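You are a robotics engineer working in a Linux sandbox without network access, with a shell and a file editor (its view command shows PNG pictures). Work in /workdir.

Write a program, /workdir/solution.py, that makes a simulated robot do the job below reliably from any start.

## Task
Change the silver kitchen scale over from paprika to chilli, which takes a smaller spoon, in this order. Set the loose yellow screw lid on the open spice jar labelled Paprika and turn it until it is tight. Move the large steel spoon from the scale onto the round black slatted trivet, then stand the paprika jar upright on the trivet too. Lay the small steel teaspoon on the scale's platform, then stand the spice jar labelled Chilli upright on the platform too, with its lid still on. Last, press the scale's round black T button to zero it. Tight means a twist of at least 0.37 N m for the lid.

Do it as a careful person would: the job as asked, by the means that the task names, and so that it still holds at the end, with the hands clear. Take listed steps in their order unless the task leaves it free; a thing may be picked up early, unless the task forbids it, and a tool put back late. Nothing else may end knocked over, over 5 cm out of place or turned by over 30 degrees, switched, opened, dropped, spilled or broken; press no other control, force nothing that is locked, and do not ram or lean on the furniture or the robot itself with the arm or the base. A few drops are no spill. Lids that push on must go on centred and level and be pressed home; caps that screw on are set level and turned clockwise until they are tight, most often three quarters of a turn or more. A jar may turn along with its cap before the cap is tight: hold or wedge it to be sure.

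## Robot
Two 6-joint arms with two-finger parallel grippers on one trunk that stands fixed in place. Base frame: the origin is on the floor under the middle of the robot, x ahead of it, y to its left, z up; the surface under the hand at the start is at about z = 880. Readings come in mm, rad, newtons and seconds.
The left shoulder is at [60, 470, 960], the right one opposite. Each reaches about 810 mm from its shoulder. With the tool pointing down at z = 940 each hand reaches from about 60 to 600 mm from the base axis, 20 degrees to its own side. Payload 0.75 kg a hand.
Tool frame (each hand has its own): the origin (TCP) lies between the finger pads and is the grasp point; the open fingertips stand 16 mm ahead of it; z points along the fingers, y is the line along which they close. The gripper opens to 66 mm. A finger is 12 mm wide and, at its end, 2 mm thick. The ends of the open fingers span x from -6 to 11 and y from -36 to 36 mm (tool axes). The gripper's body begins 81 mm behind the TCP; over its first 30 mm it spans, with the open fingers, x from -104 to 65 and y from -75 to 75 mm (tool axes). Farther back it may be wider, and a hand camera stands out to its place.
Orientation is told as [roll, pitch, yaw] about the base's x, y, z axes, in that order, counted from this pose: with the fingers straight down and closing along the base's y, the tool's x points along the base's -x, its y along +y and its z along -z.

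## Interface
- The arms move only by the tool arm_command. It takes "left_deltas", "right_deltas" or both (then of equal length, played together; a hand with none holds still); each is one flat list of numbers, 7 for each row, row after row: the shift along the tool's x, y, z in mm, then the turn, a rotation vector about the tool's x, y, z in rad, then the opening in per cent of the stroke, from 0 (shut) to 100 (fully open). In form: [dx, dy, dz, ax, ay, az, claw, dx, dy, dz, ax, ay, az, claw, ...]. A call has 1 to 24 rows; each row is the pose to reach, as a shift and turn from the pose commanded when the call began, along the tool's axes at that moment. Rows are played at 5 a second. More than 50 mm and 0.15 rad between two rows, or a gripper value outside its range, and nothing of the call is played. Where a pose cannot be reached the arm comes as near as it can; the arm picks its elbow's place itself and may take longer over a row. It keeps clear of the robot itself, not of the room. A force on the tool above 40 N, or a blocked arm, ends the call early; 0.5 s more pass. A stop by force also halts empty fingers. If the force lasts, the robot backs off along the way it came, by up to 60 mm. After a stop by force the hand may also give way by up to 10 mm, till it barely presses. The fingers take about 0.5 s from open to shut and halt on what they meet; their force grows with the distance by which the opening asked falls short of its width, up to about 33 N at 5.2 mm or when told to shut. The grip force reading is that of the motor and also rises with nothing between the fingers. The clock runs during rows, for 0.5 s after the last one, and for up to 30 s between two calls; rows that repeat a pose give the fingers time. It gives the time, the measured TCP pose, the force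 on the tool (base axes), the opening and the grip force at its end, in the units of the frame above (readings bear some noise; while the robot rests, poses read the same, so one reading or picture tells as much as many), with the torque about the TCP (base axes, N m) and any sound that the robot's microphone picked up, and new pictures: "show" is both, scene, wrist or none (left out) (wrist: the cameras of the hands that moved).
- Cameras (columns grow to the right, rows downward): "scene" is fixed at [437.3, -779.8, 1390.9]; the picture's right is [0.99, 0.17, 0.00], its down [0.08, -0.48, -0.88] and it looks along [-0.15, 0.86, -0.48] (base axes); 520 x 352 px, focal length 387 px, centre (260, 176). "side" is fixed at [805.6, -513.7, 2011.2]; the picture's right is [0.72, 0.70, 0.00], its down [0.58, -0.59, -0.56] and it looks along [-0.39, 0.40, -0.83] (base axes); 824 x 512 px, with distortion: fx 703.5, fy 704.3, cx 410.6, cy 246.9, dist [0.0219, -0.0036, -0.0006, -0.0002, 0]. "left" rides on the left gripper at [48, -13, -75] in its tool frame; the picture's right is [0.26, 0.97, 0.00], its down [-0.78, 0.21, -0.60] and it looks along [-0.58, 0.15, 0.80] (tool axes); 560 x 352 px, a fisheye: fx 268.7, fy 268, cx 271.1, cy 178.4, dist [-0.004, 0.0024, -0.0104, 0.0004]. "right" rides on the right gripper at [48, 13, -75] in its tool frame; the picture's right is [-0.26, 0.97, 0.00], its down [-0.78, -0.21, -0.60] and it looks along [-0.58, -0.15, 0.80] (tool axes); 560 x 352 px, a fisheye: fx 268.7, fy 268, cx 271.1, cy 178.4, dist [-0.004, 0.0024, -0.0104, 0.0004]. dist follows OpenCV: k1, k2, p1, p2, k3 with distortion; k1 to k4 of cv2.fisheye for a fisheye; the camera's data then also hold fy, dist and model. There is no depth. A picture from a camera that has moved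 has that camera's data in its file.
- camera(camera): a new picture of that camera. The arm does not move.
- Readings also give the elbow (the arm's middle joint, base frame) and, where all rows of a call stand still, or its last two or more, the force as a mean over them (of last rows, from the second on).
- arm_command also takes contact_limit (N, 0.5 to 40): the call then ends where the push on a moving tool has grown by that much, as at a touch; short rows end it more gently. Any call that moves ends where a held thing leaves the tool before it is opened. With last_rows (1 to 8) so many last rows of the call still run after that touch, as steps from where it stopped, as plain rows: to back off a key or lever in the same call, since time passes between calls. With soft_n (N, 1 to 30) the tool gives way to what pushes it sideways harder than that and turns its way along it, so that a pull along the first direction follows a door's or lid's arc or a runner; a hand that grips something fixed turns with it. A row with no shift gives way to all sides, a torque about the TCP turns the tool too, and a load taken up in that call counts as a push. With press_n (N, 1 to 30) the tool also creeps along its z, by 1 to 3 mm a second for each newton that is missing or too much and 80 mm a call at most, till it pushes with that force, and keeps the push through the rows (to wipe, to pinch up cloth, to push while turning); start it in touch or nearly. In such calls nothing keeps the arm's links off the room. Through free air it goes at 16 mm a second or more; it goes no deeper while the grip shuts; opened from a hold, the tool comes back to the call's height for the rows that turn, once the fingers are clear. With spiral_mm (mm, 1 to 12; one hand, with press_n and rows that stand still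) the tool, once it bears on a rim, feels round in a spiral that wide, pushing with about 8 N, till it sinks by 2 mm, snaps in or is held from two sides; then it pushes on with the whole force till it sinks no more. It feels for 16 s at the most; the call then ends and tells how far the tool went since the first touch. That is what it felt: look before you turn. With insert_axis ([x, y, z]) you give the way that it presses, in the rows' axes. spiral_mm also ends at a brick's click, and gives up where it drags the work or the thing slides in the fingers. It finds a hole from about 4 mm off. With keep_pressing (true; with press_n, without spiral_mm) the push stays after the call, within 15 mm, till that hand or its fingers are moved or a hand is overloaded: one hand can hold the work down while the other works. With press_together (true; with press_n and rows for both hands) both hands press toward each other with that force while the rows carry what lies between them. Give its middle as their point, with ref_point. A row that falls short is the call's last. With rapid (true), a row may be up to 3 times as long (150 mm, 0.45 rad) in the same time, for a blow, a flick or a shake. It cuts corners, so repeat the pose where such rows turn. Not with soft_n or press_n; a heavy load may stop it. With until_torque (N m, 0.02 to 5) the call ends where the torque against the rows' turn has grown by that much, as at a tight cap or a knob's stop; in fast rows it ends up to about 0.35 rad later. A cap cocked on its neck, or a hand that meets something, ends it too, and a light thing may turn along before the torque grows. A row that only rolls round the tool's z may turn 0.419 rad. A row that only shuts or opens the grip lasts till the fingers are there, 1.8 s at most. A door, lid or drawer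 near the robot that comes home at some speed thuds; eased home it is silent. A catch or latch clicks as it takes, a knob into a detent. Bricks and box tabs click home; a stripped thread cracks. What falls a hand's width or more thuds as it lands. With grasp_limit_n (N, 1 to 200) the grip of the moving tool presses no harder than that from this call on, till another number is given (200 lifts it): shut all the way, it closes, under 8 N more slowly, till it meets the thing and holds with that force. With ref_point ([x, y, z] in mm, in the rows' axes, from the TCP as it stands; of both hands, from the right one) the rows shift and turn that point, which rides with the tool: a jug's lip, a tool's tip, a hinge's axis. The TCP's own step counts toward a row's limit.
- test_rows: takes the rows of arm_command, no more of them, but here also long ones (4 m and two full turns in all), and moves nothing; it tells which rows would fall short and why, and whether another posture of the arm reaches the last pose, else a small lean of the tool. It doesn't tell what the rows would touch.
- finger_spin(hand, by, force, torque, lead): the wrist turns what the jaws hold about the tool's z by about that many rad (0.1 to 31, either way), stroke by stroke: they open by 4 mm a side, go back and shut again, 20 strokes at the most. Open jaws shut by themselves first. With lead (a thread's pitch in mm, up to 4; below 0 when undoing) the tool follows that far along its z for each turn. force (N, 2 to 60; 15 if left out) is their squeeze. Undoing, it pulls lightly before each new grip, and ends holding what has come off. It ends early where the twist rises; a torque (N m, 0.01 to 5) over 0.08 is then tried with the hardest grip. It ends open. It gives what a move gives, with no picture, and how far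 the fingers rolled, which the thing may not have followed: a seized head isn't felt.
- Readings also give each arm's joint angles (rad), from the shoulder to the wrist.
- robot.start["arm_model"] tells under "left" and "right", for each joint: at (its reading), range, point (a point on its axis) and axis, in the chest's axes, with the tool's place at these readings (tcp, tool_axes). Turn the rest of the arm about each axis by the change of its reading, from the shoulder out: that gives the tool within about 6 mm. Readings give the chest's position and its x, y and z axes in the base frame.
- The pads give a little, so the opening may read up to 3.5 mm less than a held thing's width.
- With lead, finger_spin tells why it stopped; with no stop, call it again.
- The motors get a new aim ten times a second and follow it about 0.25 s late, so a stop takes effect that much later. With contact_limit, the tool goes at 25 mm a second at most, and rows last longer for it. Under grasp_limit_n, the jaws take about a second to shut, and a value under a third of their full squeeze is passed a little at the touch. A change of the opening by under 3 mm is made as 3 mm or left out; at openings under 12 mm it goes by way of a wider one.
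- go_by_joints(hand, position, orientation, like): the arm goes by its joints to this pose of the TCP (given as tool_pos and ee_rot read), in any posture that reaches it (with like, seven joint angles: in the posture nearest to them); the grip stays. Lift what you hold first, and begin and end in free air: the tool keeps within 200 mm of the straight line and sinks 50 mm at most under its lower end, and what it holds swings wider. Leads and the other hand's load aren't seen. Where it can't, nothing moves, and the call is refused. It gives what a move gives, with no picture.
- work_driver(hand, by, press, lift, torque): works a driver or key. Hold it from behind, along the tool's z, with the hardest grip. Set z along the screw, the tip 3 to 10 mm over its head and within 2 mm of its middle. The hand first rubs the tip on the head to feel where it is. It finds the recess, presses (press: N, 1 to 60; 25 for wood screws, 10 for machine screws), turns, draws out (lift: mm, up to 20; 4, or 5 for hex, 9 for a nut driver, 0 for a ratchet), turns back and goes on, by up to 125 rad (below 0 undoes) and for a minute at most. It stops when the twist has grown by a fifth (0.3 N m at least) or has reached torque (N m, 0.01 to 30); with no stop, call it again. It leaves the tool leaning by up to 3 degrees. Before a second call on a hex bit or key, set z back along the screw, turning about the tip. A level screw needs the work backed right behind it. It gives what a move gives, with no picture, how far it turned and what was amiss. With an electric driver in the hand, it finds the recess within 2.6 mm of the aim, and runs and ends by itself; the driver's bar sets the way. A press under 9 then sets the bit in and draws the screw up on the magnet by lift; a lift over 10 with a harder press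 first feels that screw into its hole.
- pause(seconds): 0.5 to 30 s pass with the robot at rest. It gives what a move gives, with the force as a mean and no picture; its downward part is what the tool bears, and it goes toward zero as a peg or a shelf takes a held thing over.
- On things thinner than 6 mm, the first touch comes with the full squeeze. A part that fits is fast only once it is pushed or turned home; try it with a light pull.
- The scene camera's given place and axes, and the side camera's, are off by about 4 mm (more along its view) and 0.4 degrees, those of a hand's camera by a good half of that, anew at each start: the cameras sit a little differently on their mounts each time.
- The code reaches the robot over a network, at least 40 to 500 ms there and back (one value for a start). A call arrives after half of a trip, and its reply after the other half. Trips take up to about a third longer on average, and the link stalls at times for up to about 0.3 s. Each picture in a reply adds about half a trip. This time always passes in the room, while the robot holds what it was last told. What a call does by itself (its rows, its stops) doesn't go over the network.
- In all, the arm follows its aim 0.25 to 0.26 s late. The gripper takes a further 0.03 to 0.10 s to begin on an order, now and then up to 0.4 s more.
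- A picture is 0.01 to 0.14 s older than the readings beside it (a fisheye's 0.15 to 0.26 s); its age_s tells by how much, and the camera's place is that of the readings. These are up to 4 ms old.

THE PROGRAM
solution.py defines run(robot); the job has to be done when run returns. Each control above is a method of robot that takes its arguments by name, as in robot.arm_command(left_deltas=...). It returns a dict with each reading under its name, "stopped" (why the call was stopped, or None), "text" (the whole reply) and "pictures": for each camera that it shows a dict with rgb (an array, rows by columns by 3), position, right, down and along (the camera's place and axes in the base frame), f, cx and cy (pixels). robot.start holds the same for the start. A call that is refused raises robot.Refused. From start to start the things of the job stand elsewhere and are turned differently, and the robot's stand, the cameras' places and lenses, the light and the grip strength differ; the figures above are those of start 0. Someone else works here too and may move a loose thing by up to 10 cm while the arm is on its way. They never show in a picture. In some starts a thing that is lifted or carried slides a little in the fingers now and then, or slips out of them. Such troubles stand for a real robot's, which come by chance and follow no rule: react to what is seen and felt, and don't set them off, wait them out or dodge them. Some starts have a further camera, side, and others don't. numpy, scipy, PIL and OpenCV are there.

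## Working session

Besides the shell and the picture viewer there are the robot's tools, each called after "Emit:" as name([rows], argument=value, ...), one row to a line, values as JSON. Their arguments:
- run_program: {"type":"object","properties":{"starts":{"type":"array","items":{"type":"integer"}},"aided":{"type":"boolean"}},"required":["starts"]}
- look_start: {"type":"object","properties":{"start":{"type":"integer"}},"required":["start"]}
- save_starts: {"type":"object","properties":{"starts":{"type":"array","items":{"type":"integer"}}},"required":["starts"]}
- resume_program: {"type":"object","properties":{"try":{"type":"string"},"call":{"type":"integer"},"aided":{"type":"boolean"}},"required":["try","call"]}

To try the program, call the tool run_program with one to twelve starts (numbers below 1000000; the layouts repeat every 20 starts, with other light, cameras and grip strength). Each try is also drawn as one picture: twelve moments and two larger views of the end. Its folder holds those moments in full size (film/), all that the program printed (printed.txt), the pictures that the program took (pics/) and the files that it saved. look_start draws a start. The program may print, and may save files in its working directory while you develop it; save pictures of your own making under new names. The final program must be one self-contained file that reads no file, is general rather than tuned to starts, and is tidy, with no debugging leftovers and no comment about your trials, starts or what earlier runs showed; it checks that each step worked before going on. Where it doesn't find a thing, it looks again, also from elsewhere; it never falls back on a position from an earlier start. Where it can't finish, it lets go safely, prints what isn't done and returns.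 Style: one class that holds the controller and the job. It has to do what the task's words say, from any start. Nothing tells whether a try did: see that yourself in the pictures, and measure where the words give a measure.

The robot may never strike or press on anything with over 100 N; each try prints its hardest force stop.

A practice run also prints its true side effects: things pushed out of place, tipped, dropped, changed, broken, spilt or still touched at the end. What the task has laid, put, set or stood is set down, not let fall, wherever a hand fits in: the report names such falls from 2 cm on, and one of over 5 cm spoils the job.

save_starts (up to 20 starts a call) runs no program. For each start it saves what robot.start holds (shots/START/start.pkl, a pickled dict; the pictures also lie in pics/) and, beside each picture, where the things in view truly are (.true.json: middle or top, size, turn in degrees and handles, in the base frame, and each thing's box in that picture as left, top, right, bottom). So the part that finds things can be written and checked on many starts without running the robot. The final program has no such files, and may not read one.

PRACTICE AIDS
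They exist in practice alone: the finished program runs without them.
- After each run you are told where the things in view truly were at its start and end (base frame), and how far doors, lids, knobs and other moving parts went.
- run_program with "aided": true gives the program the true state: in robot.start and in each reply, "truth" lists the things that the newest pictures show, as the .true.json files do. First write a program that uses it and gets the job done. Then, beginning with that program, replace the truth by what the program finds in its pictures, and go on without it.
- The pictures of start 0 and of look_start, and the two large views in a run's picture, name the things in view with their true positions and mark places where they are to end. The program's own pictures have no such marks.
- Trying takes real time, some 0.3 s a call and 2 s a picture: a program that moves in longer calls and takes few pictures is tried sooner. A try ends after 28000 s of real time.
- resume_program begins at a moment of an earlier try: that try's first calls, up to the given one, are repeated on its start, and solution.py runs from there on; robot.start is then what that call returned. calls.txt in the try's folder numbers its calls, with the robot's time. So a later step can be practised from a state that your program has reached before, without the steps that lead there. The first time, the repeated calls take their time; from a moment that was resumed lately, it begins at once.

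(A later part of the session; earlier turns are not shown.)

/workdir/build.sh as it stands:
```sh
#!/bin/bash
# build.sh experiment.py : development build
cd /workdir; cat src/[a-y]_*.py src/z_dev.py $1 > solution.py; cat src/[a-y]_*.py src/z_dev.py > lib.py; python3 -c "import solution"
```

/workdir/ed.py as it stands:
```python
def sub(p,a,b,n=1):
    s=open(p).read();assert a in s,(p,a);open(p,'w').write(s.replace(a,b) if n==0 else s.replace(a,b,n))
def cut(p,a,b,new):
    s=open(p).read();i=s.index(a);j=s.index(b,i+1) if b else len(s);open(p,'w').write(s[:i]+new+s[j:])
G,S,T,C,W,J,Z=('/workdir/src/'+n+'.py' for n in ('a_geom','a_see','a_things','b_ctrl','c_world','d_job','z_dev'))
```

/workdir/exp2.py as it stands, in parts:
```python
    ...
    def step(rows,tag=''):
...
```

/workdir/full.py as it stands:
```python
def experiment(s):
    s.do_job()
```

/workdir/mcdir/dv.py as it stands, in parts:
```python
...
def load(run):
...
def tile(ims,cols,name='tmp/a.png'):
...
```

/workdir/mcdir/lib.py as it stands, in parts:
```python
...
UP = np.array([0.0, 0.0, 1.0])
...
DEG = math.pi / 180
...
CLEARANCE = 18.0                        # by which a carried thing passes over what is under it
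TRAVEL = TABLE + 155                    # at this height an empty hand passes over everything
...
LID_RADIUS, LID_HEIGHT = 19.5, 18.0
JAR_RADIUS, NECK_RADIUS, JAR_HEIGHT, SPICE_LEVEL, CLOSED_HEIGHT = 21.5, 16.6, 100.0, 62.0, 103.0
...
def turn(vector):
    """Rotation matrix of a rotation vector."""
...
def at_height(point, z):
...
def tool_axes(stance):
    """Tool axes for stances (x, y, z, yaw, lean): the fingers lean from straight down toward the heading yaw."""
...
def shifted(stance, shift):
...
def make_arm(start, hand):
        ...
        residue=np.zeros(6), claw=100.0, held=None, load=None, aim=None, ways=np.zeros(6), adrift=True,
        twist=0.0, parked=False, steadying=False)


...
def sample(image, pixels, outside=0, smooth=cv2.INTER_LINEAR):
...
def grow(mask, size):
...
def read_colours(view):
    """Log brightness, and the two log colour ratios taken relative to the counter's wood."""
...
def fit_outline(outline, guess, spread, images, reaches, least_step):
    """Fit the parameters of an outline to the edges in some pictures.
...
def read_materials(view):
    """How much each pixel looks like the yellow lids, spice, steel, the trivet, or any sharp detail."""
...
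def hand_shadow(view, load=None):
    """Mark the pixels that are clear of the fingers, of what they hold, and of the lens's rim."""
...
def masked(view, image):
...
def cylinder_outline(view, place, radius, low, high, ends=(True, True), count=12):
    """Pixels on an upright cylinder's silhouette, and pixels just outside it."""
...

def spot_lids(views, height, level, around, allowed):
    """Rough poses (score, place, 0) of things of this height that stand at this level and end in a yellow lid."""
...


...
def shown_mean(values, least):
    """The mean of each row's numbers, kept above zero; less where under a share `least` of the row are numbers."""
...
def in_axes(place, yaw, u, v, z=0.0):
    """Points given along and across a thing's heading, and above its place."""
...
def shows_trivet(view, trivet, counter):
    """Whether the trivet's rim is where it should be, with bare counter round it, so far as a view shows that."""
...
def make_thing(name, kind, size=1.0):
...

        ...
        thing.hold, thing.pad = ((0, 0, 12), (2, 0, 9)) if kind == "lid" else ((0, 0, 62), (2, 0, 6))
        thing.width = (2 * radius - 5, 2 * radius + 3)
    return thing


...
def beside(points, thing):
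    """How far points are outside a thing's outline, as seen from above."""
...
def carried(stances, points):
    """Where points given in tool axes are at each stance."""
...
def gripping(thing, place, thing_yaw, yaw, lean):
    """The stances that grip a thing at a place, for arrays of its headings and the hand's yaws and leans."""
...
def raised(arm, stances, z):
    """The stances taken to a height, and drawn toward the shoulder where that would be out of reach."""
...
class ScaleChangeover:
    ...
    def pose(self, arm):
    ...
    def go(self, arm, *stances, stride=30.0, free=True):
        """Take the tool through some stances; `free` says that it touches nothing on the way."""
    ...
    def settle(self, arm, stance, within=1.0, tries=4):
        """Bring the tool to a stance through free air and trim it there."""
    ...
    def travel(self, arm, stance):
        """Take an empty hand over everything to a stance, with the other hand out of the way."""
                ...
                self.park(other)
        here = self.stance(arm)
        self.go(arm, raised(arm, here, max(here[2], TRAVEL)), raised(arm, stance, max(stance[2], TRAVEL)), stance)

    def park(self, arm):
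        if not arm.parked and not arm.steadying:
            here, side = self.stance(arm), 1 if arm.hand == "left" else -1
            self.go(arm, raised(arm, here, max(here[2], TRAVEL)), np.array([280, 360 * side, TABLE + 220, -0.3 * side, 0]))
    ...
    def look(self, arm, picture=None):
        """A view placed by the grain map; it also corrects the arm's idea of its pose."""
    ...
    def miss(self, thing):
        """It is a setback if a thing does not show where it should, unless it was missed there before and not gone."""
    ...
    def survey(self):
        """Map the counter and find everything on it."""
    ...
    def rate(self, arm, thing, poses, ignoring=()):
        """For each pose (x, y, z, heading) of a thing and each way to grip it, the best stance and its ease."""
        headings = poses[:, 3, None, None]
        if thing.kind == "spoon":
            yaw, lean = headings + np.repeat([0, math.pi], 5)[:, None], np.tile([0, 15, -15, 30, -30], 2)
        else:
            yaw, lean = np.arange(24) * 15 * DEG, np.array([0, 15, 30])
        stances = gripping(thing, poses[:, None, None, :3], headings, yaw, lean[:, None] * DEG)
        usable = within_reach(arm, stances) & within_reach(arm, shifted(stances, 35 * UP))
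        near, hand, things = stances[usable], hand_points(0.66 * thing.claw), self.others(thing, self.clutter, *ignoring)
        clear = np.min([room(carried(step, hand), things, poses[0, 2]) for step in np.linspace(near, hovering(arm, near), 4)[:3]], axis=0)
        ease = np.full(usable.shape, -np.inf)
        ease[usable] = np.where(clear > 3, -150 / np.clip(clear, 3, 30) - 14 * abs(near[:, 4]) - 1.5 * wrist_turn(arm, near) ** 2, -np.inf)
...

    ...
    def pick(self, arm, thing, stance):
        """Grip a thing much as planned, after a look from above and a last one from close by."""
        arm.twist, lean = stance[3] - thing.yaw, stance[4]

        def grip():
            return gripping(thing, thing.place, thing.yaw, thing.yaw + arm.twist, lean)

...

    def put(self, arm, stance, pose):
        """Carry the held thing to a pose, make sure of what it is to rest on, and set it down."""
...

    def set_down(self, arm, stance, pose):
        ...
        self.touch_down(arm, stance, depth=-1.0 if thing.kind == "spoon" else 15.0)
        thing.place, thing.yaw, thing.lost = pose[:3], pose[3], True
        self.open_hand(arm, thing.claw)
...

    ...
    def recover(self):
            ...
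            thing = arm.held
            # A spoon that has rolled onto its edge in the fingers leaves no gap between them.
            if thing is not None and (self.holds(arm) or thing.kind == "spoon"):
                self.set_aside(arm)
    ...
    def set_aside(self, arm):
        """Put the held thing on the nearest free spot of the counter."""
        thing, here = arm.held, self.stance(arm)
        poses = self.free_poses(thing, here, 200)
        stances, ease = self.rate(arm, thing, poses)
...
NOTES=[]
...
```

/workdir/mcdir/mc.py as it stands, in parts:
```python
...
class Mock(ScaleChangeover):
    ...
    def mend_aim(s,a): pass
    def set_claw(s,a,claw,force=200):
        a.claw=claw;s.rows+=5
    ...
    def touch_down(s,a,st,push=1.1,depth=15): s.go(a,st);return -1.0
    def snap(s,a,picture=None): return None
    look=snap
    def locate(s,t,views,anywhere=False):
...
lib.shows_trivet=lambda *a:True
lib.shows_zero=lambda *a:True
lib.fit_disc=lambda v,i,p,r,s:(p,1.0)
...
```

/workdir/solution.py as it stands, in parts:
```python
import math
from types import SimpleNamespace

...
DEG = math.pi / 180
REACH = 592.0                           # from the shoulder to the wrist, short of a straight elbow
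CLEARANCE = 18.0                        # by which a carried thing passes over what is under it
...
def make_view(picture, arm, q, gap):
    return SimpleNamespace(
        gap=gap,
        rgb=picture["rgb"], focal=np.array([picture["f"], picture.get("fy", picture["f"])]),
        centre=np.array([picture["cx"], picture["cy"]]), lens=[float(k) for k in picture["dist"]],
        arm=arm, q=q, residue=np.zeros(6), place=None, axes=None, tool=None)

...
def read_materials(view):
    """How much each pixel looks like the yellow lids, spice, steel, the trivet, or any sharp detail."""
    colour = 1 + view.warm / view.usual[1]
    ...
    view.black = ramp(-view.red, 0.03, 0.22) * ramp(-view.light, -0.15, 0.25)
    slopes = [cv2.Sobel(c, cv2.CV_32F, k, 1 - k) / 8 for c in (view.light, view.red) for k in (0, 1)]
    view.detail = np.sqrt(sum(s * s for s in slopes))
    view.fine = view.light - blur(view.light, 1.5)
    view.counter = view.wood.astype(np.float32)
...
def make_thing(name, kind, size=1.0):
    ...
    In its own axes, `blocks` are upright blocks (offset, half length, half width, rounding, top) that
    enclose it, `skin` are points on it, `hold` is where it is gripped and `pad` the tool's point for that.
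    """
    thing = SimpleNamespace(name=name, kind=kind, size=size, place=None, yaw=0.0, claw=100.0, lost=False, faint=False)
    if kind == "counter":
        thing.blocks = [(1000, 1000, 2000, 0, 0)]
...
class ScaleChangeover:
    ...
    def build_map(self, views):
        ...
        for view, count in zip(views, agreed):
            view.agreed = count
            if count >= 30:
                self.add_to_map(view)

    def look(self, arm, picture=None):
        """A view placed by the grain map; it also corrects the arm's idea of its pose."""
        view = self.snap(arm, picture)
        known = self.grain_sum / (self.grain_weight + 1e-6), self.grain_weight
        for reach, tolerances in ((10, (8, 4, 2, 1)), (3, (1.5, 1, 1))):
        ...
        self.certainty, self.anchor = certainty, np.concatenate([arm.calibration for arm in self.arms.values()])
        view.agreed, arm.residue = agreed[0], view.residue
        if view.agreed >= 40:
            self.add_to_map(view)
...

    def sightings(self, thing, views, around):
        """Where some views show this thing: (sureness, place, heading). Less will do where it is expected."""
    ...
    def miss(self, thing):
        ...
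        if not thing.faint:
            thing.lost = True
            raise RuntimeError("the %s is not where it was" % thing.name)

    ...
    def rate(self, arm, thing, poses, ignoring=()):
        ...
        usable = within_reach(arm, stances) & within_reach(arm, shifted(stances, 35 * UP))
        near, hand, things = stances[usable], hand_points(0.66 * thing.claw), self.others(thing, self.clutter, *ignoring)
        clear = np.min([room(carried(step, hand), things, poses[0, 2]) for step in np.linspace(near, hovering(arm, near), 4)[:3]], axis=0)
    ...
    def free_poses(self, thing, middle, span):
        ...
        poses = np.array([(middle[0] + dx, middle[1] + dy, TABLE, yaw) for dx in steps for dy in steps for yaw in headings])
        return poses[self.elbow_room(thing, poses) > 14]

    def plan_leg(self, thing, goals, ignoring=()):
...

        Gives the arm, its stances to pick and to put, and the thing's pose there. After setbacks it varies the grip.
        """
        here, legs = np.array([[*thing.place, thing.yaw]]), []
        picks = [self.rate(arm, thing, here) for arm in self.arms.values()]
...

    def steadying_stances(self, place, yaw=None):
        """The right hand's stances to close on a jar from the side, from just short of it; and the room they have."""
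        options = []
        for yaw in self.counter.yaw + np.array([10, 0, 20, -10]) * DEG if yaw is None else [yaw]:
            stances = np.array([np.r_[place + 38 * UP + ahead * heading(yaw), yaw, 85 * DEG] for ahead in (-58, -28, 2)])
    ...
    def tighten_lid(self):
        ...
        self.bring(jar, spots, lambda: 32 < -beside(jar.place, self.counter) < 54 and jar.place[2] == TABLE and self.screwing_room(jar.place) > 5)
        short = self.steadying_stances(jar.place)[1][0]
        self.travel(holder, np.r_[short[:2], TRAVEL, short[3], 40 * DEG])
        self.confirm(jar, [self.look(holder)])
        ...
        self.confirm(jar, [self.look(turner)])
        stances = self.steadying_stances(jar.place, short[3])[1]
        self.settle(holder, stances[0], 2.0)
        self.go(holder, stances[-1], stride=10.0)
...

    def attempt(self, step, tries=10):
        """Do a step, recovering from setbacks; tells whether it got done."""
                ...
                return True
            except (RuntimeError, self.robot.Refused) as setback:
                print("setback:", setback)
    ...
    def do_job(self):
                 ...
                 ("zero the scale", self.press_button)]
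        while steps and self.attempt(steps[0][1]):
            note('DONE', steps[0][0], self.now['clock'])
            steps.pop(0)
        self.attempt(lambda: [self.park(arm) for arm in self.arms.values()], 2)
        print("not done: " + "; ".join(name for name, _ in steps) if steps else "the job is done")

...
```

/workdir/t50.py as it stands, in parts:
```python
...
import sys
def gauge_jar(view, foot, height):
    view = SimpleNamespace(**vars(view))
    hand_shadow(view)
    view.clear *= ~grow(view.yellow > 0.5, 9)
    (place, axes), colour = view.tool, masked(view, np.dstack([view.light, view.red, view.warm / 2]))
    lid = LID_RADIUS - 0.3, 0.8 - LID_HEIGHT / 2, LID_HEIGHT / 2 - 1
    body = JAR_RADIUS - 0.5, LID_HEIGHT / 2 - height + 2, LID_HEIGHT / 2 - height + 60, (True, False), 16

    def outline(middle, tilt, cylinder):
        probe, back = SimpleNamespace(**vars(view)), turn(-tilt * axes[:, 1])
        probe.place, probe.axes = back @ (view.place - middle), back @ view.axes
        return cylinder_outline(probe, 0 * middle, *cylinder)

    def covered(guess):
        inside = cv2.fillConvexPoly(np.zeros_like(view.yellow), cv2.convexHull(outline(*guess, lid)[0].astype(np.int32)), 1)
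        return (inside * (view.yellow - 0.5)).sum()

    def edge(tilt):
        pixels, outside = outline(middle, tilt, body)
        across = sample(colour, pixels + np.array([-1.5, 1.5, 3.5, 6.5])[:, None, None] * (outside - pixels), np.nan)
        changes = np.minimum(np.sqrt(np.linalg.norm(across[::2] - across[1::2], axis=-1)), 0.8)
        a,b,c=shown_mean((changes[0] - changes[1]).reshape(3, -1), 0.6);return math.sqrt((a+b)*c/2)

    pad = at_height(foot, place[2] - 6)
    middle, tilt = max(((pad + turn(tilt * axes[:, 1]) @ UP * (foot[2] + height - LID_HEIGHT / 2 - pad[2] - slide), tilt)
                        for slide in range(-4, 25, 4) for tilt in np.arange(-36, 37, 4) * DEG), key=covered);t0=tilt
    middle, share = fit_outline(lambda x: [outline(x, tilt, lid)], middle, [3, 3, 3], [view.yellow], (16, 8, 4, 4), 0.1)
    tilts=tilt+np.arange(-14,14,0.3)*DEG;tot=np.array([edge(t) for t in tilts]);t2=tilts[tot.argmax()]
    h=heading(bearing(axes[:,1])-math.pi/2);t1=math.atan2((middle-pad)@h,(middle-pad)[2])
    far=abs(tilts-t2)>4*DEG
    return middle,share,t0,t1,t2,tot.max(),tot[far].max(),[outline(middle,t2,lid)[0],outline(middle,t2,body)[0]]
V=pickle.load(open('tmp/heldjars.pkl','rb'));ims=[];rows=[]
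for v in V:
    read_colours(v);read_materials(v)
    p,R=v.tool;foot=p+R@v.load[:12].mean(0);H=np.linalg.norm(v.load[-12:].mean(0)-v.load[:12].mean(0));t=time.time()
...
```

```bash
cd /workdir; cat > tmp/e.py <<'EOF'
import sys; sys.path.insert(0,'/workdir')
from ed import *
sub(S,'''def spot_lids(''','''def gauge_jar(view, foot, height):
    """How a held jar, last known to be upright on this foot, has moved: its lid's shift, its new foot and its tilt ahead."""
    view = SimpleNamespace(**vars(view))
    hand_shadow(view)
    view.clear *= ~grow(view.yellow > 0.5, 9)
    (place, axes), colour = view.tool, masked(view, np.dstack([view.light, view.red, view.warm / 2]))
    pad, length = at_height(foot, place[2] - 6), height - LID_HEIGHT / 2
    lid = LID_RADIUS - 0.3, 0.8 - LID_HEIGHT / 2, LID_HEIGHT / 2 - 1
    body = JAR_RADIUS - 0.5, 2 - length, 60 - length, (True, False), 16

    def outline(middle, tilt, cylinder):
        probe, back = SimpleNamespace(**vars(view)), turn(-tilt * axes[:, 1])
        probe.place, probe.axes = back @ (view.place - middle), back @ view.axes
        return cylinder_outline(probe, 0 * middle, *cylinder)

    def lid_fit(guess):
        corners = cv2.convexHull(outline(*guess, lid)[0].astype(np.int32))
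        return (cv2.fillConvexPoly(np.zeros_like(view.yellow), corners, 1) * (view.yellow - 0.5)).sum()

    def body_fit(tilt):
        pixels, outside = outline(middle, tilt, body)
        across = sample(colour, pixels + np.array([-1.5, 1.5, 3.5, 6.5])[:, None, None] * (outside - pixels), np.nan)
        changes = np.minimum(np.sqrt(np.linalg.norm(across[::2] - across[1::2], axis=-1)), 0.8)
        left, right, end = shown_mean((changes[0] - changes[1]).reshape(3, -1), 0.6)
        return (left + right) * end

    middle, rough = max(((pad + turn(tilt * axes[:, 1]) @ UP * (foot[2] + length - pad[2] - slide), tilt)
                         for slide in range(-12, 25, 4) for tilt in np.arange(-36, 37, 4) * DEG), key=lid_fit)
    middle, share = fit_outline(lambda x: [outline(x, rough, lid)], middle, [3, 3, 3], [view.yellow], (16, 8, 4, 4), 0.1)
    tilt = max(rough + np.arange(-14, 14, 0.3) * DEG, key=body_fit)
    return (share > 0.3) * np.linalg.norm(middle - foot - length * UP), middle - turn(tilt * axes[:, 1]) @ UP * length, tilt


def spot_lids(''')
sub(G,'twist=0.0, parked','twist=0.0, lean=0.0, parked')
cut(W,'''        """For each pose (x, y, z, heading) of a thing and each way''','''        stances = gripping(thing, poses[:, None''','''        """For each pose (x, y, z, heading) of a thing and each way to grip it, the best stance and its ease.

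        For a thing in the hand, the only way is the one in which it is held.
        """
        headings, held = poses[:, 3, None, None], arm.held is thing
        if thing.kind == "spoon":
            yaw = headings + (arm.twist if held else np.repeat([0, math.pi], 5)[:, None])
            lean = np.tile([0, 15, -15, 30, -30], 2) * DEG
        else:
            yaw, lean = np.arange(24) * 15 * DEG, np.array([0, 15, 30]) * DEG
''')
sub(W,'headings, yaw, lean[:, None] * DEG)','headings, yaw, arm.lean if held else lean[:, None])')
sub(W,'''        arm.twist, lean = stance[3] - thing.yaw, stance[4]
''','''        arm.twist, arm.lean = stance[3] - thing.yaw, stance[4]
''')
sub(W,'thing.yaw + arm.twist, lean)','thing.yaw + arm.twist, arm.lean)')
cut(W,'    def put(self','        thing.place, thing.yaw, thing.lost = pose','''    def has_slid(self, arm, view):
        """Whether the held jar has slid or swung between the fingers; if so, take down how it sits there now."""
        place, axes = view.tool
        shift, foot, tilt = gauge_jar(view, place + axes @ arm.load[:12].mean(0), arm.held.size)
        note('    slid %.1f tilt %.1f' % (shift, np.degrees(tilt)))
        if shift > 5:
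            arm.load = (foot + arm.held.skin @ turn(tilt * axes[:, 1]).T - place) @ axes
            arm.lean += tilt
        return shift > 5

    def put(self, arm, stance, pose):
        """Carry the held thing to a pose, make sure of it and of what it is to rest on, and set it down."""
        thing = arm.held
        for _ in range(4):
            stance = shifted(stance, (in_axes(pose[:3], pose[3], *thing.skin.T) - carried(stance, arm.load)).mean(0))
            self.carry(arm, stance)
            self.settle(arm, shifted(stance, CLEARANCE * UP), 2.0)
            view = self.look(arm)
            self.check_hold(arm)
            if thing.kind != "jar" or not self.has_slid(arm, view):
                break
            stances, ease = self.rate(arm, thing, pose[None])
            if not np.isfinite(ease[0, 0]):
                raise RuntimeError("the hand has no room to stand the %s upright" % thing.name)
            stance = stances[0, 0]
        if beside(pose[:3], self.trivet) < 0 and not shows_trivet(view, self.trivet, self.counter):
            self.miss(self.trivet)
        self.set_down(arm, stance, pose)

    def set_down(self, arm, stance, pose):
        """Lower the held thing, let go and see where it has come to rest. The fingertips stay off the surface."""
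        thing = arm.held
        self.touch_down(arm, stance, depth=-1.0 if thing.kind == "spoon" else 15.0)
''')
sub(W,'''            # A spoon that has rolled onto its edge in the fingers leaves no gap between them.
            if thing is not None and (self.holds(arm) or thing.kind == "spoon"):''','''            if thing is not None and self.holds(arm):''')
cut(W,'''        thing, here = arm.held, self.stance(arm)
        poses = self.free_poses(thing, here, 200)''',None,'''        here = self.stance(arm)
        poses = self.free_poses(arm.held, here, 200)
        stances, ease = self.rate(arm, arm.held, poses)
        best = (ease[:, 0] - 0.1 * np.linalg.norm(poses[:, :2] - here[:2], axis=1)).argmax()
        self.put(arm, stances[best, 0], poses[best])
''')
EOF
python3 tmp/e.py && ./build.sh full.py && sed -i 's/^lib.shows_zero=/lib.gauge_jar=lambda *a:(0,None,0)\nlib.shows_zero=/; s/def snap(s,a,picture=None): return None/def snap(s,a,picture=None): return SimpleNamespace(tool=s.pose(a))/' mc.py && python3 - <<'EOF'
import sys;sys.argv=['x']
from mc import *
import traceback
old=Mock.attempt
def att(s,step,tries=10):
    try: s.recover();step();return True
    except RuntimeError as e:
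        tb=traceback.extract_tb(sys.exc_info()[2]);print('   ',e,[(f.name,f.line[:90]) for f in tb if f.name in('tighten_lid','screw_down','stop_steadying','pick','put','withdraw')],s.paprika.place,file=sys.stderr)
        return old(s,step,2)
Mock.attempt=att
for seed in (1017,1073,1086,1137,1142): one(seed,True,True)
EOF
```

```text
1017 FAIL legs 2 least (25.2, 'teaspoon/lid') high 0 [] ["a pose is out of the left arm's reach"] not done: tighten the lid; move the large spoon to
{'scale': (array([420., 150.]), 0), 'trivet': (array([ 344., -238.]), 143), 'lid': (array([280.,  20.]), -90), 'chilli jar': (array([426.,   9.]), -58), 'paprika jar': (array([401., 123.]), -9), 'large spoon': (array([426., 203.]), 1), 'teaspoon': (array([230., 106.]), -107), 'counter': (array([200.,   0.]), 0)}
["setback: a pose is out of the left arm's reach", "setback: a pose is out of the left arm's reach", 'not done: tighten the lid; move the large spoon to the trivet; stand the paprika jar on the trivet; lay the teaspoon on the scale; stand the chilli jar on the scale; zero the scale']
1073 FAIL legs 2 least (17.7, 'chilli jar/lid') high 0 [] ["a pose is out of the right arm's reach"] not done: tighten the lid; move the large spoon to
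{'scale': (array([420., 250.]), 0), 'trivet': (array([ 297., -215.]), 147), 'lid': (array([280., 120.]), -90), 'chilli jar': (array([259.,  38.]), 137), 'paprika jar': (array([351., 203.]), 37), 'large spoon': (array([461., 254.]), 120), 'teaspoon': (array([274., 339.]), 75), 'counter': (array([200.,   0.]), 0)}
["setback: a pose is out of the right arm's reach", "setback: a pose is out of the right arm's reach", 'not done: tighten the lid; move the large spoon to the trivet; stand the paprika jar on the trivet; lay the teaspoon on the scale; stand the chilli jar on the scale; zero the scale']
1086 FAIL legs 2 least (23.6, 'teaspoon/lid') high 0 [] ["a pose is out of the left arm's reach"] not done: tighten the lid; move the large spoon to
{'scale': (array([470., 150.]), 0), 'trivet': (array([ 361., -352.]), 468), 'lid': (array([330.,  20.]), -90), 'chilli jar': (array([473., -62.]), 18), 'paprika jar': (array([476.,  92.]), 140), 'large spoon': (array([537., 150.]), 92), 'teaspoon': (array([268., 124.]), 85), 'counter': (array([250.,   0.]), 0)}
["setback: a pose is out of the left arm's reach", "setback: a pose is out of the left arm's reach", 'not done: tighten the lid; move the large spoon to the trivet; stand the paprika jar on the trivet; lay the teaspoon on the scale; stand the chilli jar on the scale; zero the scale']
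1137 FAIL legs 2 least (11.3, 'chilli jar/lid') high 0 [] ["a pose is out of the right arm's reach"] not done: tighten the lid; move the large spoon to
{'scale': (array([420., 200.]), 0), 'trivet': (array([ 323., -341.]), 68), 'lid': (array([280.,  70.]), -90), 'chilli jar': (array([224.,  -1.]), -147), 'paprika jar': (array([446., 157.]), 149), 'large spoon': (array([399., 248.]), 4), 'teaspoon': (array([246., 255.]), 107), 'counter': (array([200.,   0.]), 0)}
["setback: a pose is out of the right arm's reach", "setback: a pose is out of the right arm's reach", 'not done: tighten the lid; move the large spoon to the trivet; stand the paprika jar on the trivet; lay the teaspoon on the scale; stand the chilli jar on the scale; zero the scale']
1142 FAIL legs 4 least (18.0, 'paprika jar/large spoon') high 77 ['shove large spoon [431. -18.]'] ['no hand has room to move the large spoon'] not done: move the large spoon to the trivet; stan
{'scale': (array([420., 250.]), 0), 'trivet': (array([ 343., -156.]), 124), 'lid': (array([280., 120.]), -90), 'chilli jar': (array([445.,  12.]), 17), 'paprika jar': (array([353., 228.]), -27), 'large spoon': (array([438., 301.]), -1), 'teaspoon': (array([239., 342.]), 68), 'counter': (array([200.,   0.]), 0)}
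['setback: no hand has room to move the large spoon', 'setback: no hand has room to move the large spoon', 'not done: move the large spoon to the trivet; stand the paprika jar on the trivet; lay the teaspoon on the scale; stand the chilli jar on the scale; zero the scale']    a pose is out of the left arm's reach [('tighten_lid', 's.screwing=True;super().tighten_lid();s.screwing=False'), ('tighten_lid', 'self.travel(turner, np.r_[jar.place[:2], TRAVEL + 20, outward + 0.5, 0])')] [249.5 -27.3 880. ]
    a pose is out of the right arm's reach [('tighten_lid', 's.screwing=True;super().tighten_lid();s.screwing=False'), ('tighten_lid', 'self.travel(holder, np.r_[short[:2], TRAVEL, short[3], 40 * DEG])')] [246.3 127.3 880. ]
    a pose is out of the left arm's reach [('tighten_lid', 's.screwing=True;super().tighten_lid();s.screwing=False'), ('tighten_lid', 'self.travel(turner, np.r_[jar.place[:2], TRAVEL + 20, outward + 0.5, 0])')] [296.4  -9.7 880. ]
    a pose is out of the right arm's reach [('tighten_lid', 's.screwing=True;super().tighten_lid();s.screwing=False'), ('tighten_lid', 'self.travel(holder, np.r_[short[:2], TRAVEL, short[3], 40 * DEG])')] [247.8  98.8 880. ]
    the large spoon has moved [('pick', 'super().pick(a,t,st)'), ('pick', 'self.confirm(thing, [self.look(arm)])')] [246.8  80.5 880. ]
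```

```bash
cd /workdir; cat > tmp/e.py <<'EOF'
import sys; sys.path.insert(0,'/workdir')
from ed import *
sub(J,'self.travel(holder, np.r_[short[:2], TRAVEL, short[3], 40 * DEG])','self.travel(holder, raised(holder, np.r_[short[:4], 40 * DEG], TRAVEL))')
sub(J,'self.travel(turner, np.r_[jar.place[:2], TRAVEL + 20, outward + 0.5, 0])','self.travel(turner, raised(turner, np.r_[jar.place, outward + 0.5, 0], TRAVEL + 20))')
EOF
python3 tmp/e.py && ./build.sh full.py; for s in 1017 1073 1086 1137; do python3 mc.py $s $((s+1)) mix | head -1; done; awk '{print $2}' mcdir/plain.txt | sort | uniq -c; grep -h FAIL mcdir/plain.txt | cut -c1-200; grep -h "ok" mcdir/*.txt | grep -v "\[\] $" | cut -c1-200 | head; pkill -f "mc.py"; cp lib.py mc.py mcdir/; cd mcdir; (OMP_NUM_THREADS=1 OPENBLAS_NUM_THREADS=1 nohup sh -c 'python3 mc.py 2000 2200 mix > mix2.txt 2>&1' >/dev/null 2>&1 &)
```

```text
1017 ok legs 8 least (5.9, 'paprika jar/large spoon') high 30 ['shove large spoon [374. -81.]'] [] 
1073 ok legs 9 least (13.3, 'teaspoon/chilli jar') high 31 ['shove paprika jar [384.  10.]'] [] 
1086 ok legs 10 least (12.2, 'chilli jar/large spoon') high 102 ['shove large spoon [451. 198.]'] [] 
1137 ok legs 8 least (11.3, 'chilli jar/lid') high 31 ['shove large spoon [374. 201.]'] [] 
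      1 FAIL
     43 ok
44 FAIL legs 6 least (13.0, 'paprika jar/large spoon') high 18 ['shove teaspoon [285. 225.]'] ['no hand has room to move the teaspoon'] not done: lay the teaspoon on the scale; stand the
1058 ok legs 8 least (12.5, 'teaspoon/chilli jar') high 36 ['shove large spoon [392. -77.]'] ['no hand has room to move the large spoon'] Exception ignored on flushing sys.stdout:
BrokenPipeError: [Errno 32] Broken pipe
Exception ignored on flushing sys.stdout:
BrokenPipeError: [Errno 32] Broken pipe
```

Emit:
run_program(starts=[306,329])

```text
start 306: the program ran to its end; ended at 455 s after 281 calls; force stops 0; side effects: none; picture: runs/020_start306/film.png
truly, at the start (base frame, mm): spice jar middle [417.0, 188.0, 948.0], turned -62.0 degrees; spoon middle [422.0, 282.0, 907.0], turned -167.0 degrees; trivet middle [280.0, -186.0, 889.0], turned -89.0 degrees; teaspoon middle [267.0, 312.0, 887.0], turned 99.0 degrees; kitchen scale pan top [438.0, 250.0, 898.0], turned -90.0 degrees; spice jar middle [428.0, 14.0, 930.0], turned 17.0 degrees; kitchen scale tare button middle [334.0, 195.0, 899.0], slid to -0.0 (shut 0.0, open 2.0); lid middle [428.0, 14.0, 974.0], turned 17.0 degrees; kitchen scale middle [420.0, 250.0, 889.0], turned -90.0 degrees; lid middle [280.0, 120.0, 889.0], turned -90.0 degrees; steel stone dish middle [555.0, 490.0, 895.0], turned -90.0 degrees; pitted cherry middle [664.0, 57.0, 916.0], turned 8.0 degrees; pitted cherry middle [670.0, 34.0, 916.0], turned 37.0 degrees; pitted cherry middle [687.0, 80.0, 916.0], turned -64.0 degrees; pitted cherry middle [712.0, 120.0, 916.0], turned -104.0 degrees
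truly, at the end (base frame, mm): spice jar middle [271.0, -165.0, 948.0], turned -134.0 degrees; spoon middle [284.0, -206.0, 907.0], turned 1.0 degrees; trivet middle [280.0, -186.0, 889.0], turned -89.0 degrees; teaspoon middle [448.0, 263.0, 905.0], turned 135.0 degrees; kitchen scale pan top [438.0, 250.0, 898.0], turned -90.0 degrees; spice jar middle [425.0, 234.0, 948.0], turned 36.0 degrees; kitchen scale tare button middle [334.0, 195.0, 899.0], slid to -0.0 (shut 0.0, open 2.0); lid middle [425.0, 234.0, 992.0], turned 36.0 degrees; lid middle [271.0, -165.0, 993.0], turned -19.0 degrees; kitchen scale middle [420.0, 250.0, 889.0], turned -90.0 degrees; cherry stone middle [543.0, 498.0, 887.0], turned -90.0 degrees; steel stone dish middle [555.0, 490.0, 895.0], turned -90.0 degrees; beef short rib middle [456.0, -667.0, 907.0], turned 10.0 degrees; lime middle [650.0, -345.0, 924.0], turned -87.0 degrees; lime middle [664.0, -421.0, 925.0], turned -90.0 degrees
truly, parts that move: kitchen scale tare button slides from 0 (shut) to 2 (open) mm: -0 at the start, -0 to 2 on the way, -0 at the end
the job is done

start 329: the program ran to its end; ended at 447 s after 276 calls; force stops 0; side effects: none; picture: runs/020_start329/film.png
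truly, at the start (base frame, mm): spice jar middle [402.0, 164.0, 948.0], turned -13.0 degrees; spoon middle [430.0, 250.0, 907.0], turned 0.0 degrees; trivet middle [269.0, -179.0, 889.0], turned 92.0 degrees; teaspoon middle [260.0, 240.0, 887.0], turned -70.0 degrees; kitchen scale pan top [438.0, 200.0, 898.0], turned -90.0 degrees; spice jar middle [225.0, -19.0, 930.0], turned -154.0 degrees; kitchen scale tare button middle [334.0, 145.0, 899.0], slid to -0.0 (shut 0.0, open 2.0); lid middle [225.0, -19.0, 974.0], turned -154.0 degrees; kitchen scale middle [420.0, 200.0, 889.0], turned -90.0 degrees; lid middle [280.0, 70.0, 889.0], turned -90.0 degrees; steel stone dish middle [555.0, 440.0, 895.0], turned -90.0 degrees; pitted cherry middle [664.0, 7.0, 916.0], turned 8.0 degrees; pitted cherry middle [670.0, -16.0, 916.0], turned 37.0 degrees; pitted cherry middle [665.0, 34.0, 916.0], turned 70.0 degrees
truly, at the end (base frame, mm): spice jar middle [279.0, -151.0, 948.0], turned -85.0 degrees; spoon middle [271.0, -197.0, 907.0], turned 4.0 degrees; trivet middle [269.0, -179.0, 889.0], turned 92.0 degrees; teaspoon middle [431.0, 186.0, 905.0], turned -45.0 degrees; kitchen scale pan top [438.0, 200.0, 898.0], turned -90.0 degrees; spice jar middle [455.0, 219.0, 948.0], turned -109.0 degrees; kitchen scale tare button middle [334.0, 145.0, 899.0], slid to -0.0 (shut 0.0, open 2.0); lid middle [279.0, -151.0, 993.0], turned -125.0 degrees; lid middle [455.0, 219.0, 992.0], turned -109.0 degrees; kitchen scale middle [420.0, 200.0, 889.0], turned -90.0 degrees; cherry stone middle [544.0, 436.0, 887.0], turned -43.0 degrees; cherry stone middle [543.0, 448.0, 887.0], turned -90.0 degrees; cherry stone middle [554.0, 418.0, 887.0], turned -168.0 degrees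; steel stone dish middle [555.0, 440.0, 895.0], turned -90.0 degrees; cherry stone middle [554.0, 431.0, 887.0], turned 145.0 degrees; cherry stone middle [555.0, 444.0, 887.0], turned 98.0 degrees
truly, parts that move: kitchen scale tare button slides from 0 (shut) to 2 (open) mm: -0 at the start, -0 to 2 on the way, -0 at the end
the job is done
```

```bash
cd /workdir; grep -h -E "slid|SETBACK" runs/020_*/notes.txt; grep -A26 "DONE move the large" runs/020_start306/notes.txt | grep -E "carry|touch|slid|LEG|see papr" | cut -c1-150; grep -h -B1 -A9 "slid [0-9]*\.[0-9] tilt" runs/020_start329/notes.txt | grep -E "slid|touch"
```

```text
    slid 5.4 tilt 2.0
    slid 0.1 tilt -0.2
    slid 1.2 tilt 0.5
    slid 0.8 tilt -1.1
    slid 2.6 tilt -0.1
    slid 1.5 tilt 0.1
    slid 1.2 tilt -0.8
LEG paprika jar right [243.2  83.3 948.3  75.   15. ] -> [ 271.  -161.8  966.3   60.    15. ] 0.0s
    see paprika jar [36] ['2.56 [235.3  78.9 880. ] 0', '2.56 [235.3  78.9 880. ] 0']
    see paprika jar [37] ['2.48 [235.7  79.  880. ] 0', '2.44 [235.7  79.1 880. ] 0']
  carry 18 gap 41.2 z 966.0 984.0 mid [253.7 -47.3 983.8  67.   15. ] 0.0s
    slid 1.2 tilt 0.5
  touch -1.5 [0.6 0.3] [1.0, 3.3, 9.8] gap 41.2
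    see paprika jar [39] ['1.92 [ 271.  -161.6  898. ] 0', '1.92 [ 271.  -161.5  898. ] 0', '1.88 [ 271.  -161.6  898. ] 0']
LEG teaspoon left [265.4 295.4 897.2 279.4   0. ] -> [456.3 254.1 915.2 315.6   0. ] 0.0s
    slid 2.6 tilt -0.1
  touch 0.2 [ 0.7 -0.1] [3.2, -6.5, 15.3] gap 42.2
    slid 1.5 tilt 0.1
  touch -0.6 [2.3 2.5] [4.7, 6.5, 17.6] gap 42.0
    slid 1.2 tilt -0.8
  touch -0.1 [ 0.8 -0.3] [8.6, -5.6, 13.6] gap 41.6
```

```bash
cd /workdir; cat > tmp/e.py <<'EOF'
import sys; sys.path.insert(0,'/workdir')
from ed import *
sub(S,'for slide in range(-12, 25, 4)','for slide in range(-12, 41, 4)')
sub(S,'''    tilt = max(rough + np.arange(-14, 14, 0.3) * DEG, key=body_fit)
''','''    aslant = (middle - pad) @ np.cross(axes[:, 1], UP), (middle - pad)[2]
    tilts = [tilt for tilt in np.arange(-40, 40, 0.3) * DEG if abs(aslant[0] - aslant[1] * math.tan(tilt)) < 8]
    tilt = max(tilts or [rough], key=body_fit)
''')
sub(T,'thing.width = (2 * radius - 5, 2 * radius + 3)','thing.width = (2 * LID_RADIUS - 5, 2 * radius + 3)')
EOF
python3 tmp/e.py; cat > e8.py <<'EOF'
def experiment(s):
    s.survey();th=s.chilli
    for k,(dl,dz) in enumerate(((20,10),(-20,10),(12,0),(-12,33),(25,12),(15,33),(-25,5),(0,12))):
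        if k%2==0: goals=np.array([[*in_axes(s.trivet.place,s.trivet.yaw,u,10),0] for u in (0,10)])
        else: goals=s.free_poses(th,(330,-40),40)
        arm,pk,pt,pose=s.plan_leg(th,goals)
        if dl<0 and pk[4]<.2: pk[4]=pt[4]=15*DEG
        if dl>0: pk[4]=pt[4]=0
        st=pk.copy();st[4]+=dl*DEG
        try:
            th.hold=(0,0,62+dz);s.pick(arm,th,gripping(th,th.place,th.yaw,st[3],st[4]));th.hold=(0,0,62)
            s.go(arm,shifted(s.stance(arm),(22+dz)*UP))
            nom=gripping(th,th.place,th.yaw,pk[3],pk[4])
            arm.load=(in_axes(th.place,th.yaw,*th.skin.T)-nom[:3])@tool_axes(nom);arm.lean=pk[4]
            n=len(NOTES);cl=lib_clear(18+dz)
            s.put(arm,pt,pose)
        except RuntimeError as e:
            print('ERR',e);th.hold=(0,0,62)
            try: s.recover()
            except RuntimeError as e: print('ERR2',e)
        lib_clear(18)
        print(k,dl,dz,arm.hand,[l.strip()[:22] for l in NOTES[n:] if 'slid' in l or 'touch' in l],(th.place-pose[:3]),th.lost)
        if th.lost: break
def lib_clear(c):
    globals()['CLEARANCE']=float(c)
EOF
./build.sh e8.py; cat > t52.py <<'EOF'
from dv import *
V=pickle.load(open('tmp/heldjars.pkl','rb'));rows=[]
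for v in V:
    read_colours(v);read_materials(v)
    p,R=v.tool;foot=p+R@v.load[:12].mean(0);H=np.linalg.norm(v.load[-12:].mean(0)-v.load[:12].mean(0))
    sh,f,t=gauge_jar(v,foot,H)
    if sh>4 or abs(t)>3*DEG or sh==0: print(v.run,v.index,'%.1f'%sh,f-foot,'%.1f'%np.degrees(t))
EOF
python3 t52.py
```

```text
012_start169 20 11.1 [  1.3  -2.7 -10.7] -0.1
012_start169 50 3.0 [-6.7  6.8 -0.6] 5.0
018_start214 27 11.8 [  2.3  -3.1 -10.6] 0.8
018_start214 44 4.7 [-0.7 -1.8  3.9] -0.4
019_start306 36 17.6 [18.8 27.5 -8.9] -23.8
```

Emit:
run_program(starts=[317])

```text
start 317: the program ran to its end; ended at 311 s after 207 calls; force stops 0; side effects: none; picture: runs/021_start317/film.png
truly, at the start (base frame, mm): spice jar middle [377.0, 133.0, 948.0], turned -8.0 degrees; spoon middle [430.0, 250.0, 907.0], turned 0.0 degrees; trivet middle [293.0, -240.0, 889.0], turned 76.0 degrees; teaspoon middle [270.0, 200.0, 887.0], turned -90.0 degrees; kitchen scale pan top [438.0, 200.0, 898.0], turned -90.0 degrees; spice jar middle [336.0, -52.0, 930.0], turned 77.0 degrees; kitchen scale tare button middle [334.0, 145.0, 899.0], slid to -0.0 (shut 0.0, open 2.0); lid middle [336.0, -52.0, 974.0], turned 77.0 degrees; lid middle [280.0, 70.0, 889.0], turned -90.0 degrees; kitchen scale middle [420.0, 200.0, 889.0], turned -90.0 degrees; steel stone dish middle [555.0, 440.0, 895.0], turned -90.0 degrees; pitted cherry middle [664.0, 7.0, 916.0], turned 8.0 degrees; pitted cherry middle [670.0, -16.0, 916.0], turned 37.0 degrees; pitted cherry middle [665.0, 34.0, 916.0], turned 70.0 degrees; pitted cherry middle [682.0, 56.0, 916.0], turned -13.0 degrees; pitted cherry middle [687.0, 30.0, 916.0], turned -64.0 degrees
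truly, at the end (base frame, mm): spice jar middle [377.0, 133.0, 948.0], turned -8.0 degrees; spoon middle [430.0, 250.0, 907.0], turned 0.0 degrees; trivet middle [293.0, -240.0, 889.0], turned 76.0 degrees; teaspoon middle [270.0, 200.0, 887.0], turned -90.0 degrees; kitchen scale pan top [438.0, 200.0, 898.0], turned -90.0 degrees; spice jar middle [294.0, -81.0, 930.0], turned 76.0 degrees; kitchen scale tare button middle [334.0, 145.0, 899.0], slid to -0.0 (shut 0.0, open 2.0); lid middle [294.0, -81.0, 974.0], turned 76.0 degrees; lid middle [280.0, 70.0, 889.0], turned -90.0 degrees; kitchen scale middle [420.0, 200.0, 889.0], turned -90.0 degrees; cherry stone middle [544.0, 424.0, 887.0], turned 4.0 degrees; cherry stone middle [544.0, 436.0, 887.0], turned -43.0 degrees; cherry stone middle [543.0, 448.0, 887.0], turned -90.0 degrees; cherry stone middle [554.0, 418.0, 887.0], turned -168.0 degrees; steel stone dish middle [555.0, 440.0, 895.0], turned -90.0 degrees; cherry stone middle [554.0, 431.0, 887.0], turned 145.0 degrees
truly, parts that move: kitchen scale tare button slides from 0 (shut) to 2 (open) mm: -0 at the start, -0 to -0 on the way, -0 at the end
0 20 10 right ['slid 11.6 tilt 19.4', 'slid 1.6 tilt 1.7', 'touch 0.9 [0.9 1.7] [-'] [1.6 1.8 0. ] False
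1 -20 10 right ['slid 13.6 tilt -19.3', 'slid 0.8 tilt 0.2', 'touch 0.7 [ 0.5 -0.3] '] [ 0.5 -0.8  0. ] False
2 12 0 right ['slid 6.7 tilt 11.9', 'slid 1.5 tilt 0.2', 'touch 0.6 [1.  0.4] [-'] [1.4 1.6 0. ] False
3 -12 33 right ['slid 32.7 tilt -11.8', 'slid 0.2 tilt -8.5', 'touch 0.9 [-0.1  0.1] '] [0.3 0.2 0. ] False
4 25 12 right ['slid 14.2 tilt 24.5', 'slid 1.7 tilt 1.1', 'touch 1.2 [1.6 0.8] [-'] [2.3 2.4 0. ] False
5 15 33 right ['slid 33.7 tilt 14.9', 'slid 0.4 tilt 0.8', 'touch -0.6 [1.  0.8] ['] [-0.2  0.   0. ] False
6 -25 5 right ['slid 14.4 tilt -25.0', 'slid 1.5 tilt 0.8', 'touch 0.7 [-0.   0.7] '] [0.1 1.3 0. ] False
7 0 12 right ['slid 9.9 tilt 0.2', 'slid 0.1 tilt -0.1', 'touch 1.1 [0.9 0.8] [3'] [1.  0.8 0. ] False
```

```bash
cd /workdir; cat > tmp/e.py <<'EOF'
import sys; sys.path.insert(0,'/workdir')
from ed import *
sub(W,'''            thing.lost = True
            raise RuntimeError("no hand has room''','''            thing.lost, thing.claw = True, max(thing.claw - 15, (thing.width[1] + 3) / MM_PER_CLAW)
            raise RuntimeError("no hand has room''')
sub(W,'hand_points(0.66 * thing.claw)','hand_points(MM_PER_CLAW * thing.claw)')
sub(W,'''        Gives the arm, its stances to pick and to put, and the thing's pose there. After setbacks it varies the grip.
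''','''        Gives the arm, its stances to pick and to put, and the thing's pose there. After setbacks it varies
        the grip, and where there is no room the fingers open less the next time.
''')
sub(G,'''REACH = 592.0 ''','''MM_PER_CLAW = 0.66                      # the gap between the fingers for each per cent of the stroke
REACH = 592.0 ''')
sub(W,'''        return poses[self.elbow_room(thing, poses) > 14]
''','''        clear = self.elbow_room(thing, poses)
        return poses[clear >= min(14, clear.max())]
''')
sub(W,'''        best = (ease[:, 0] - 0.1 * np.linalg.norm(poses[:, :2] - here[:2], axis=1)).argmax()
        self.put(arm, stances[best, 0], poses[best])
''','''        ease = ease[:, 0] - 0.1 * np.linalg.norm(poses[:, :2] - here[:2], axis=1)
        best = (ease + self.setbacks * np.cos(self.setbacks * np.arange(len(poses)))).argmax()
        self.put(arm, stances[best, 0], poses[best])

    def lower_loads(self):
        """As a last resort, lower what is still held onto what is under it and let go."""
        for arm in self.arms.values():
            if arm.held is not None:
                here = self.stance(arm)
                self.touch_down(arm, here, depth=here[2] - TABLE - 16)
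                self.open_hand(arm, 100.0)
                self.withdraw(arm)
''')
sub(C,'''    def set_claw(''','''    def park_both(self):
        for arm in self.arms.values():
            self.park(arm)

    def set_claw(''')
sub(J,'''        stances = self.steadying_stances(jar.place, short[3])[1]
''','''        stances = shifted(stances, jar.place - planned)
''')
sub(J,'''        short = self.steadying_stances(jar.place)[1][0]
''','''        planned, stances = jar.place, self.steadying_stances(jar.place)[1]
        short = stances[0]
''')
sub(J,'def steadying_stances(self, place, yaw=None):','def steadying_stances(self, place):')
sub(J,'''        """The right hand's stances to close on a jar from the side, from just short of it; and the room they have."""''','''        """How much room the right hand has to close on a jar from the side, and its stances, from just short of it."""''')
sub(J,' * DEG if yaw is None else [yaw]:',' * DEG:')
cut(J,'    def attempt(','                return True','''    def attempt(self, *actions, tries=10):
        """Do some actions, from the first again after each setback; tells whether they got done."""
        self.setbacks = 0
        while self.setbacks < tries:
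            try:
                for action in actions:
                    action()
''')
sub(J,'except (RuntimeError, self.robot.Refused)','except (RuntimeError, ValueError, self.robot.Refused)')
sub(J,'self.attempt(steps[0][1])','self.attempt(self.recover, steps[0][1])')
sub(J,'''        self.attempt(lambda: [self.park(arm) for arm in self.arms.values()], 2)
''','''        if not self.attempt(self.recover, self.park_both, tries=4):
            self.attempt(self.lower_loads, self.park_both, tries=2)
''')
sub(S,'''the yellow lids, spice, steel, the trivet, or any sharp detail."""''','''the yellow lids, spice, the scale, the trivet or the counter; and its fine detail."""''')
cut(S,'    slopes = [cv2.Sobel','    view.fine =','')
sub(C,'''            view.agreed = count
''','')
sub(C,'''    def look(self, arm, picture=None):''','''    def look(self, arm):''')
sub(C,'view = self.snap(arm, picture)\n        known','view = self.snap(arm)\n        known')
sub(C,'''        view.agreed, arm.residue = agreed[0], view.residue
        if view.agreed >= 40:''','''        arm.residue = view.residue
        note('  look', view.index, arm.hand, view.tag, 'call', self.n, 't', self.now['clock'], 'n', agreed[0], view.residue[:3])
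        if agreed[0] >= 40:''')
cut(Z,'    def look(s','    def sightings','')
sub(T,'''is where it is gripped and `pad` the tool's point for that.
''','''is where it is gripped and `pad` the tool's point for that.
    `claw` is the opening to approach it with and `width` the range of the gap when it is held. It is `lost`
    while it has to be looked for, and `faint` if it was missed at a place where it then turned out to be.
''')
sub(G,'''import math
''','''"""Change the kitchen scale over from paprika to chilli.

The arms are soft and their readings are off, so the hand cameras first map the counter's wood grain;
each later picture is matched to that map, which tells where the hand truly is. Things are found in the
same pictures by their colours and outlines, and heights are felt with the joints' torques.
Lengths are in mm, angles in rad, places in the base frame. A stance is (x, y, z, yaw, lean) of a tool.
"""
import math
''')
sub(G,'''        gap=gap,
        rgb=picture["rgb"], focal''','''        rgb=picture["rgb"], focal''')
sub(G,'arm=arm, q=q, residue','arm=arm, q=q, gap=gap, residue')
EOF
python3 tmp/e.py; cat > final.sh <<'EOF'
#!/bin/bash
cd /workdir; (cat src/[a-y]_*.py | grep -vE '^\s*note\('; printf '\n\ndef run(robot):\n    ScaleChangeover(robot).do_job()\n') > solution.py; python3 -c "import solution"; grep -c 'note(' solution.py; wc -l solution.py
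EOF
chmod +x final.sh; ./build.sh full.py; sed -i 's/^    look=snap/    def look(s,a): return s.snap(a)/' mc.py; python3 mc.py 44 45 2>&1 | cut -c1-200 | head -1;  python3 mc.py 1142 1143 mix 2>&1 | cut -c1-200| head -1; ./final.sh; python3 -m pyflakes solution.py 2>&1 | head; awk 'length>130' solution.py | wc -l; awk '{print $2}' mcdir/mix2.txt | sort | uniq -c; grep FAIL mcdir/mix2.txt | cut -c1-190
```

```text
44 ok legs 8 least (13.0, 'teaspoon/chilli jar') high 18 ['shove teaspoon [285. 225.]'] ['no hand has room to move the teaspoon'] 
1142 FAIL legs 4 least (18.0, 'paprika jar/large spoon') high 77 ['shove large spoon [431. -18.]'] ['no hand has room to move the large spoon'] not done: move the large spoon to the trivet; stan
0
1783 solution.py
python3.13: No module named pyflakes
13
      4 FAIL
    196 ok
2003 FAIL legs 4 least (13.4, 'chilli jar/lid') high 84 ['shove large spoon [413.  14.]'] ['no hand has room to move the large spoon'] not done: move the large spoon to the trivet; stan
2080 FAIL legs 4 least (27.5, 'teaspoon/paprika jar') high 0 ['shove large spoon [335.   5.]'] ['no hand has room to move the large spoon'] not done: move the large spoon to the trivet; stan
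2126 FAIL legs 1 least (53.1, 'chilli jar/lid') high 0 ['shove lid [352. 136.]'] ['no hand has room to move the lid'] not done: set the lid on the paprika jar; tighten 
2194 FAIL legs 6 least (13.9, 'chilli jar/paprika jar') high 103 ['shove teaspoon [287. 166.]'] ['no hand has room to move the teaspoon'] not done: lay the teaspoon on the scale; stand the
```

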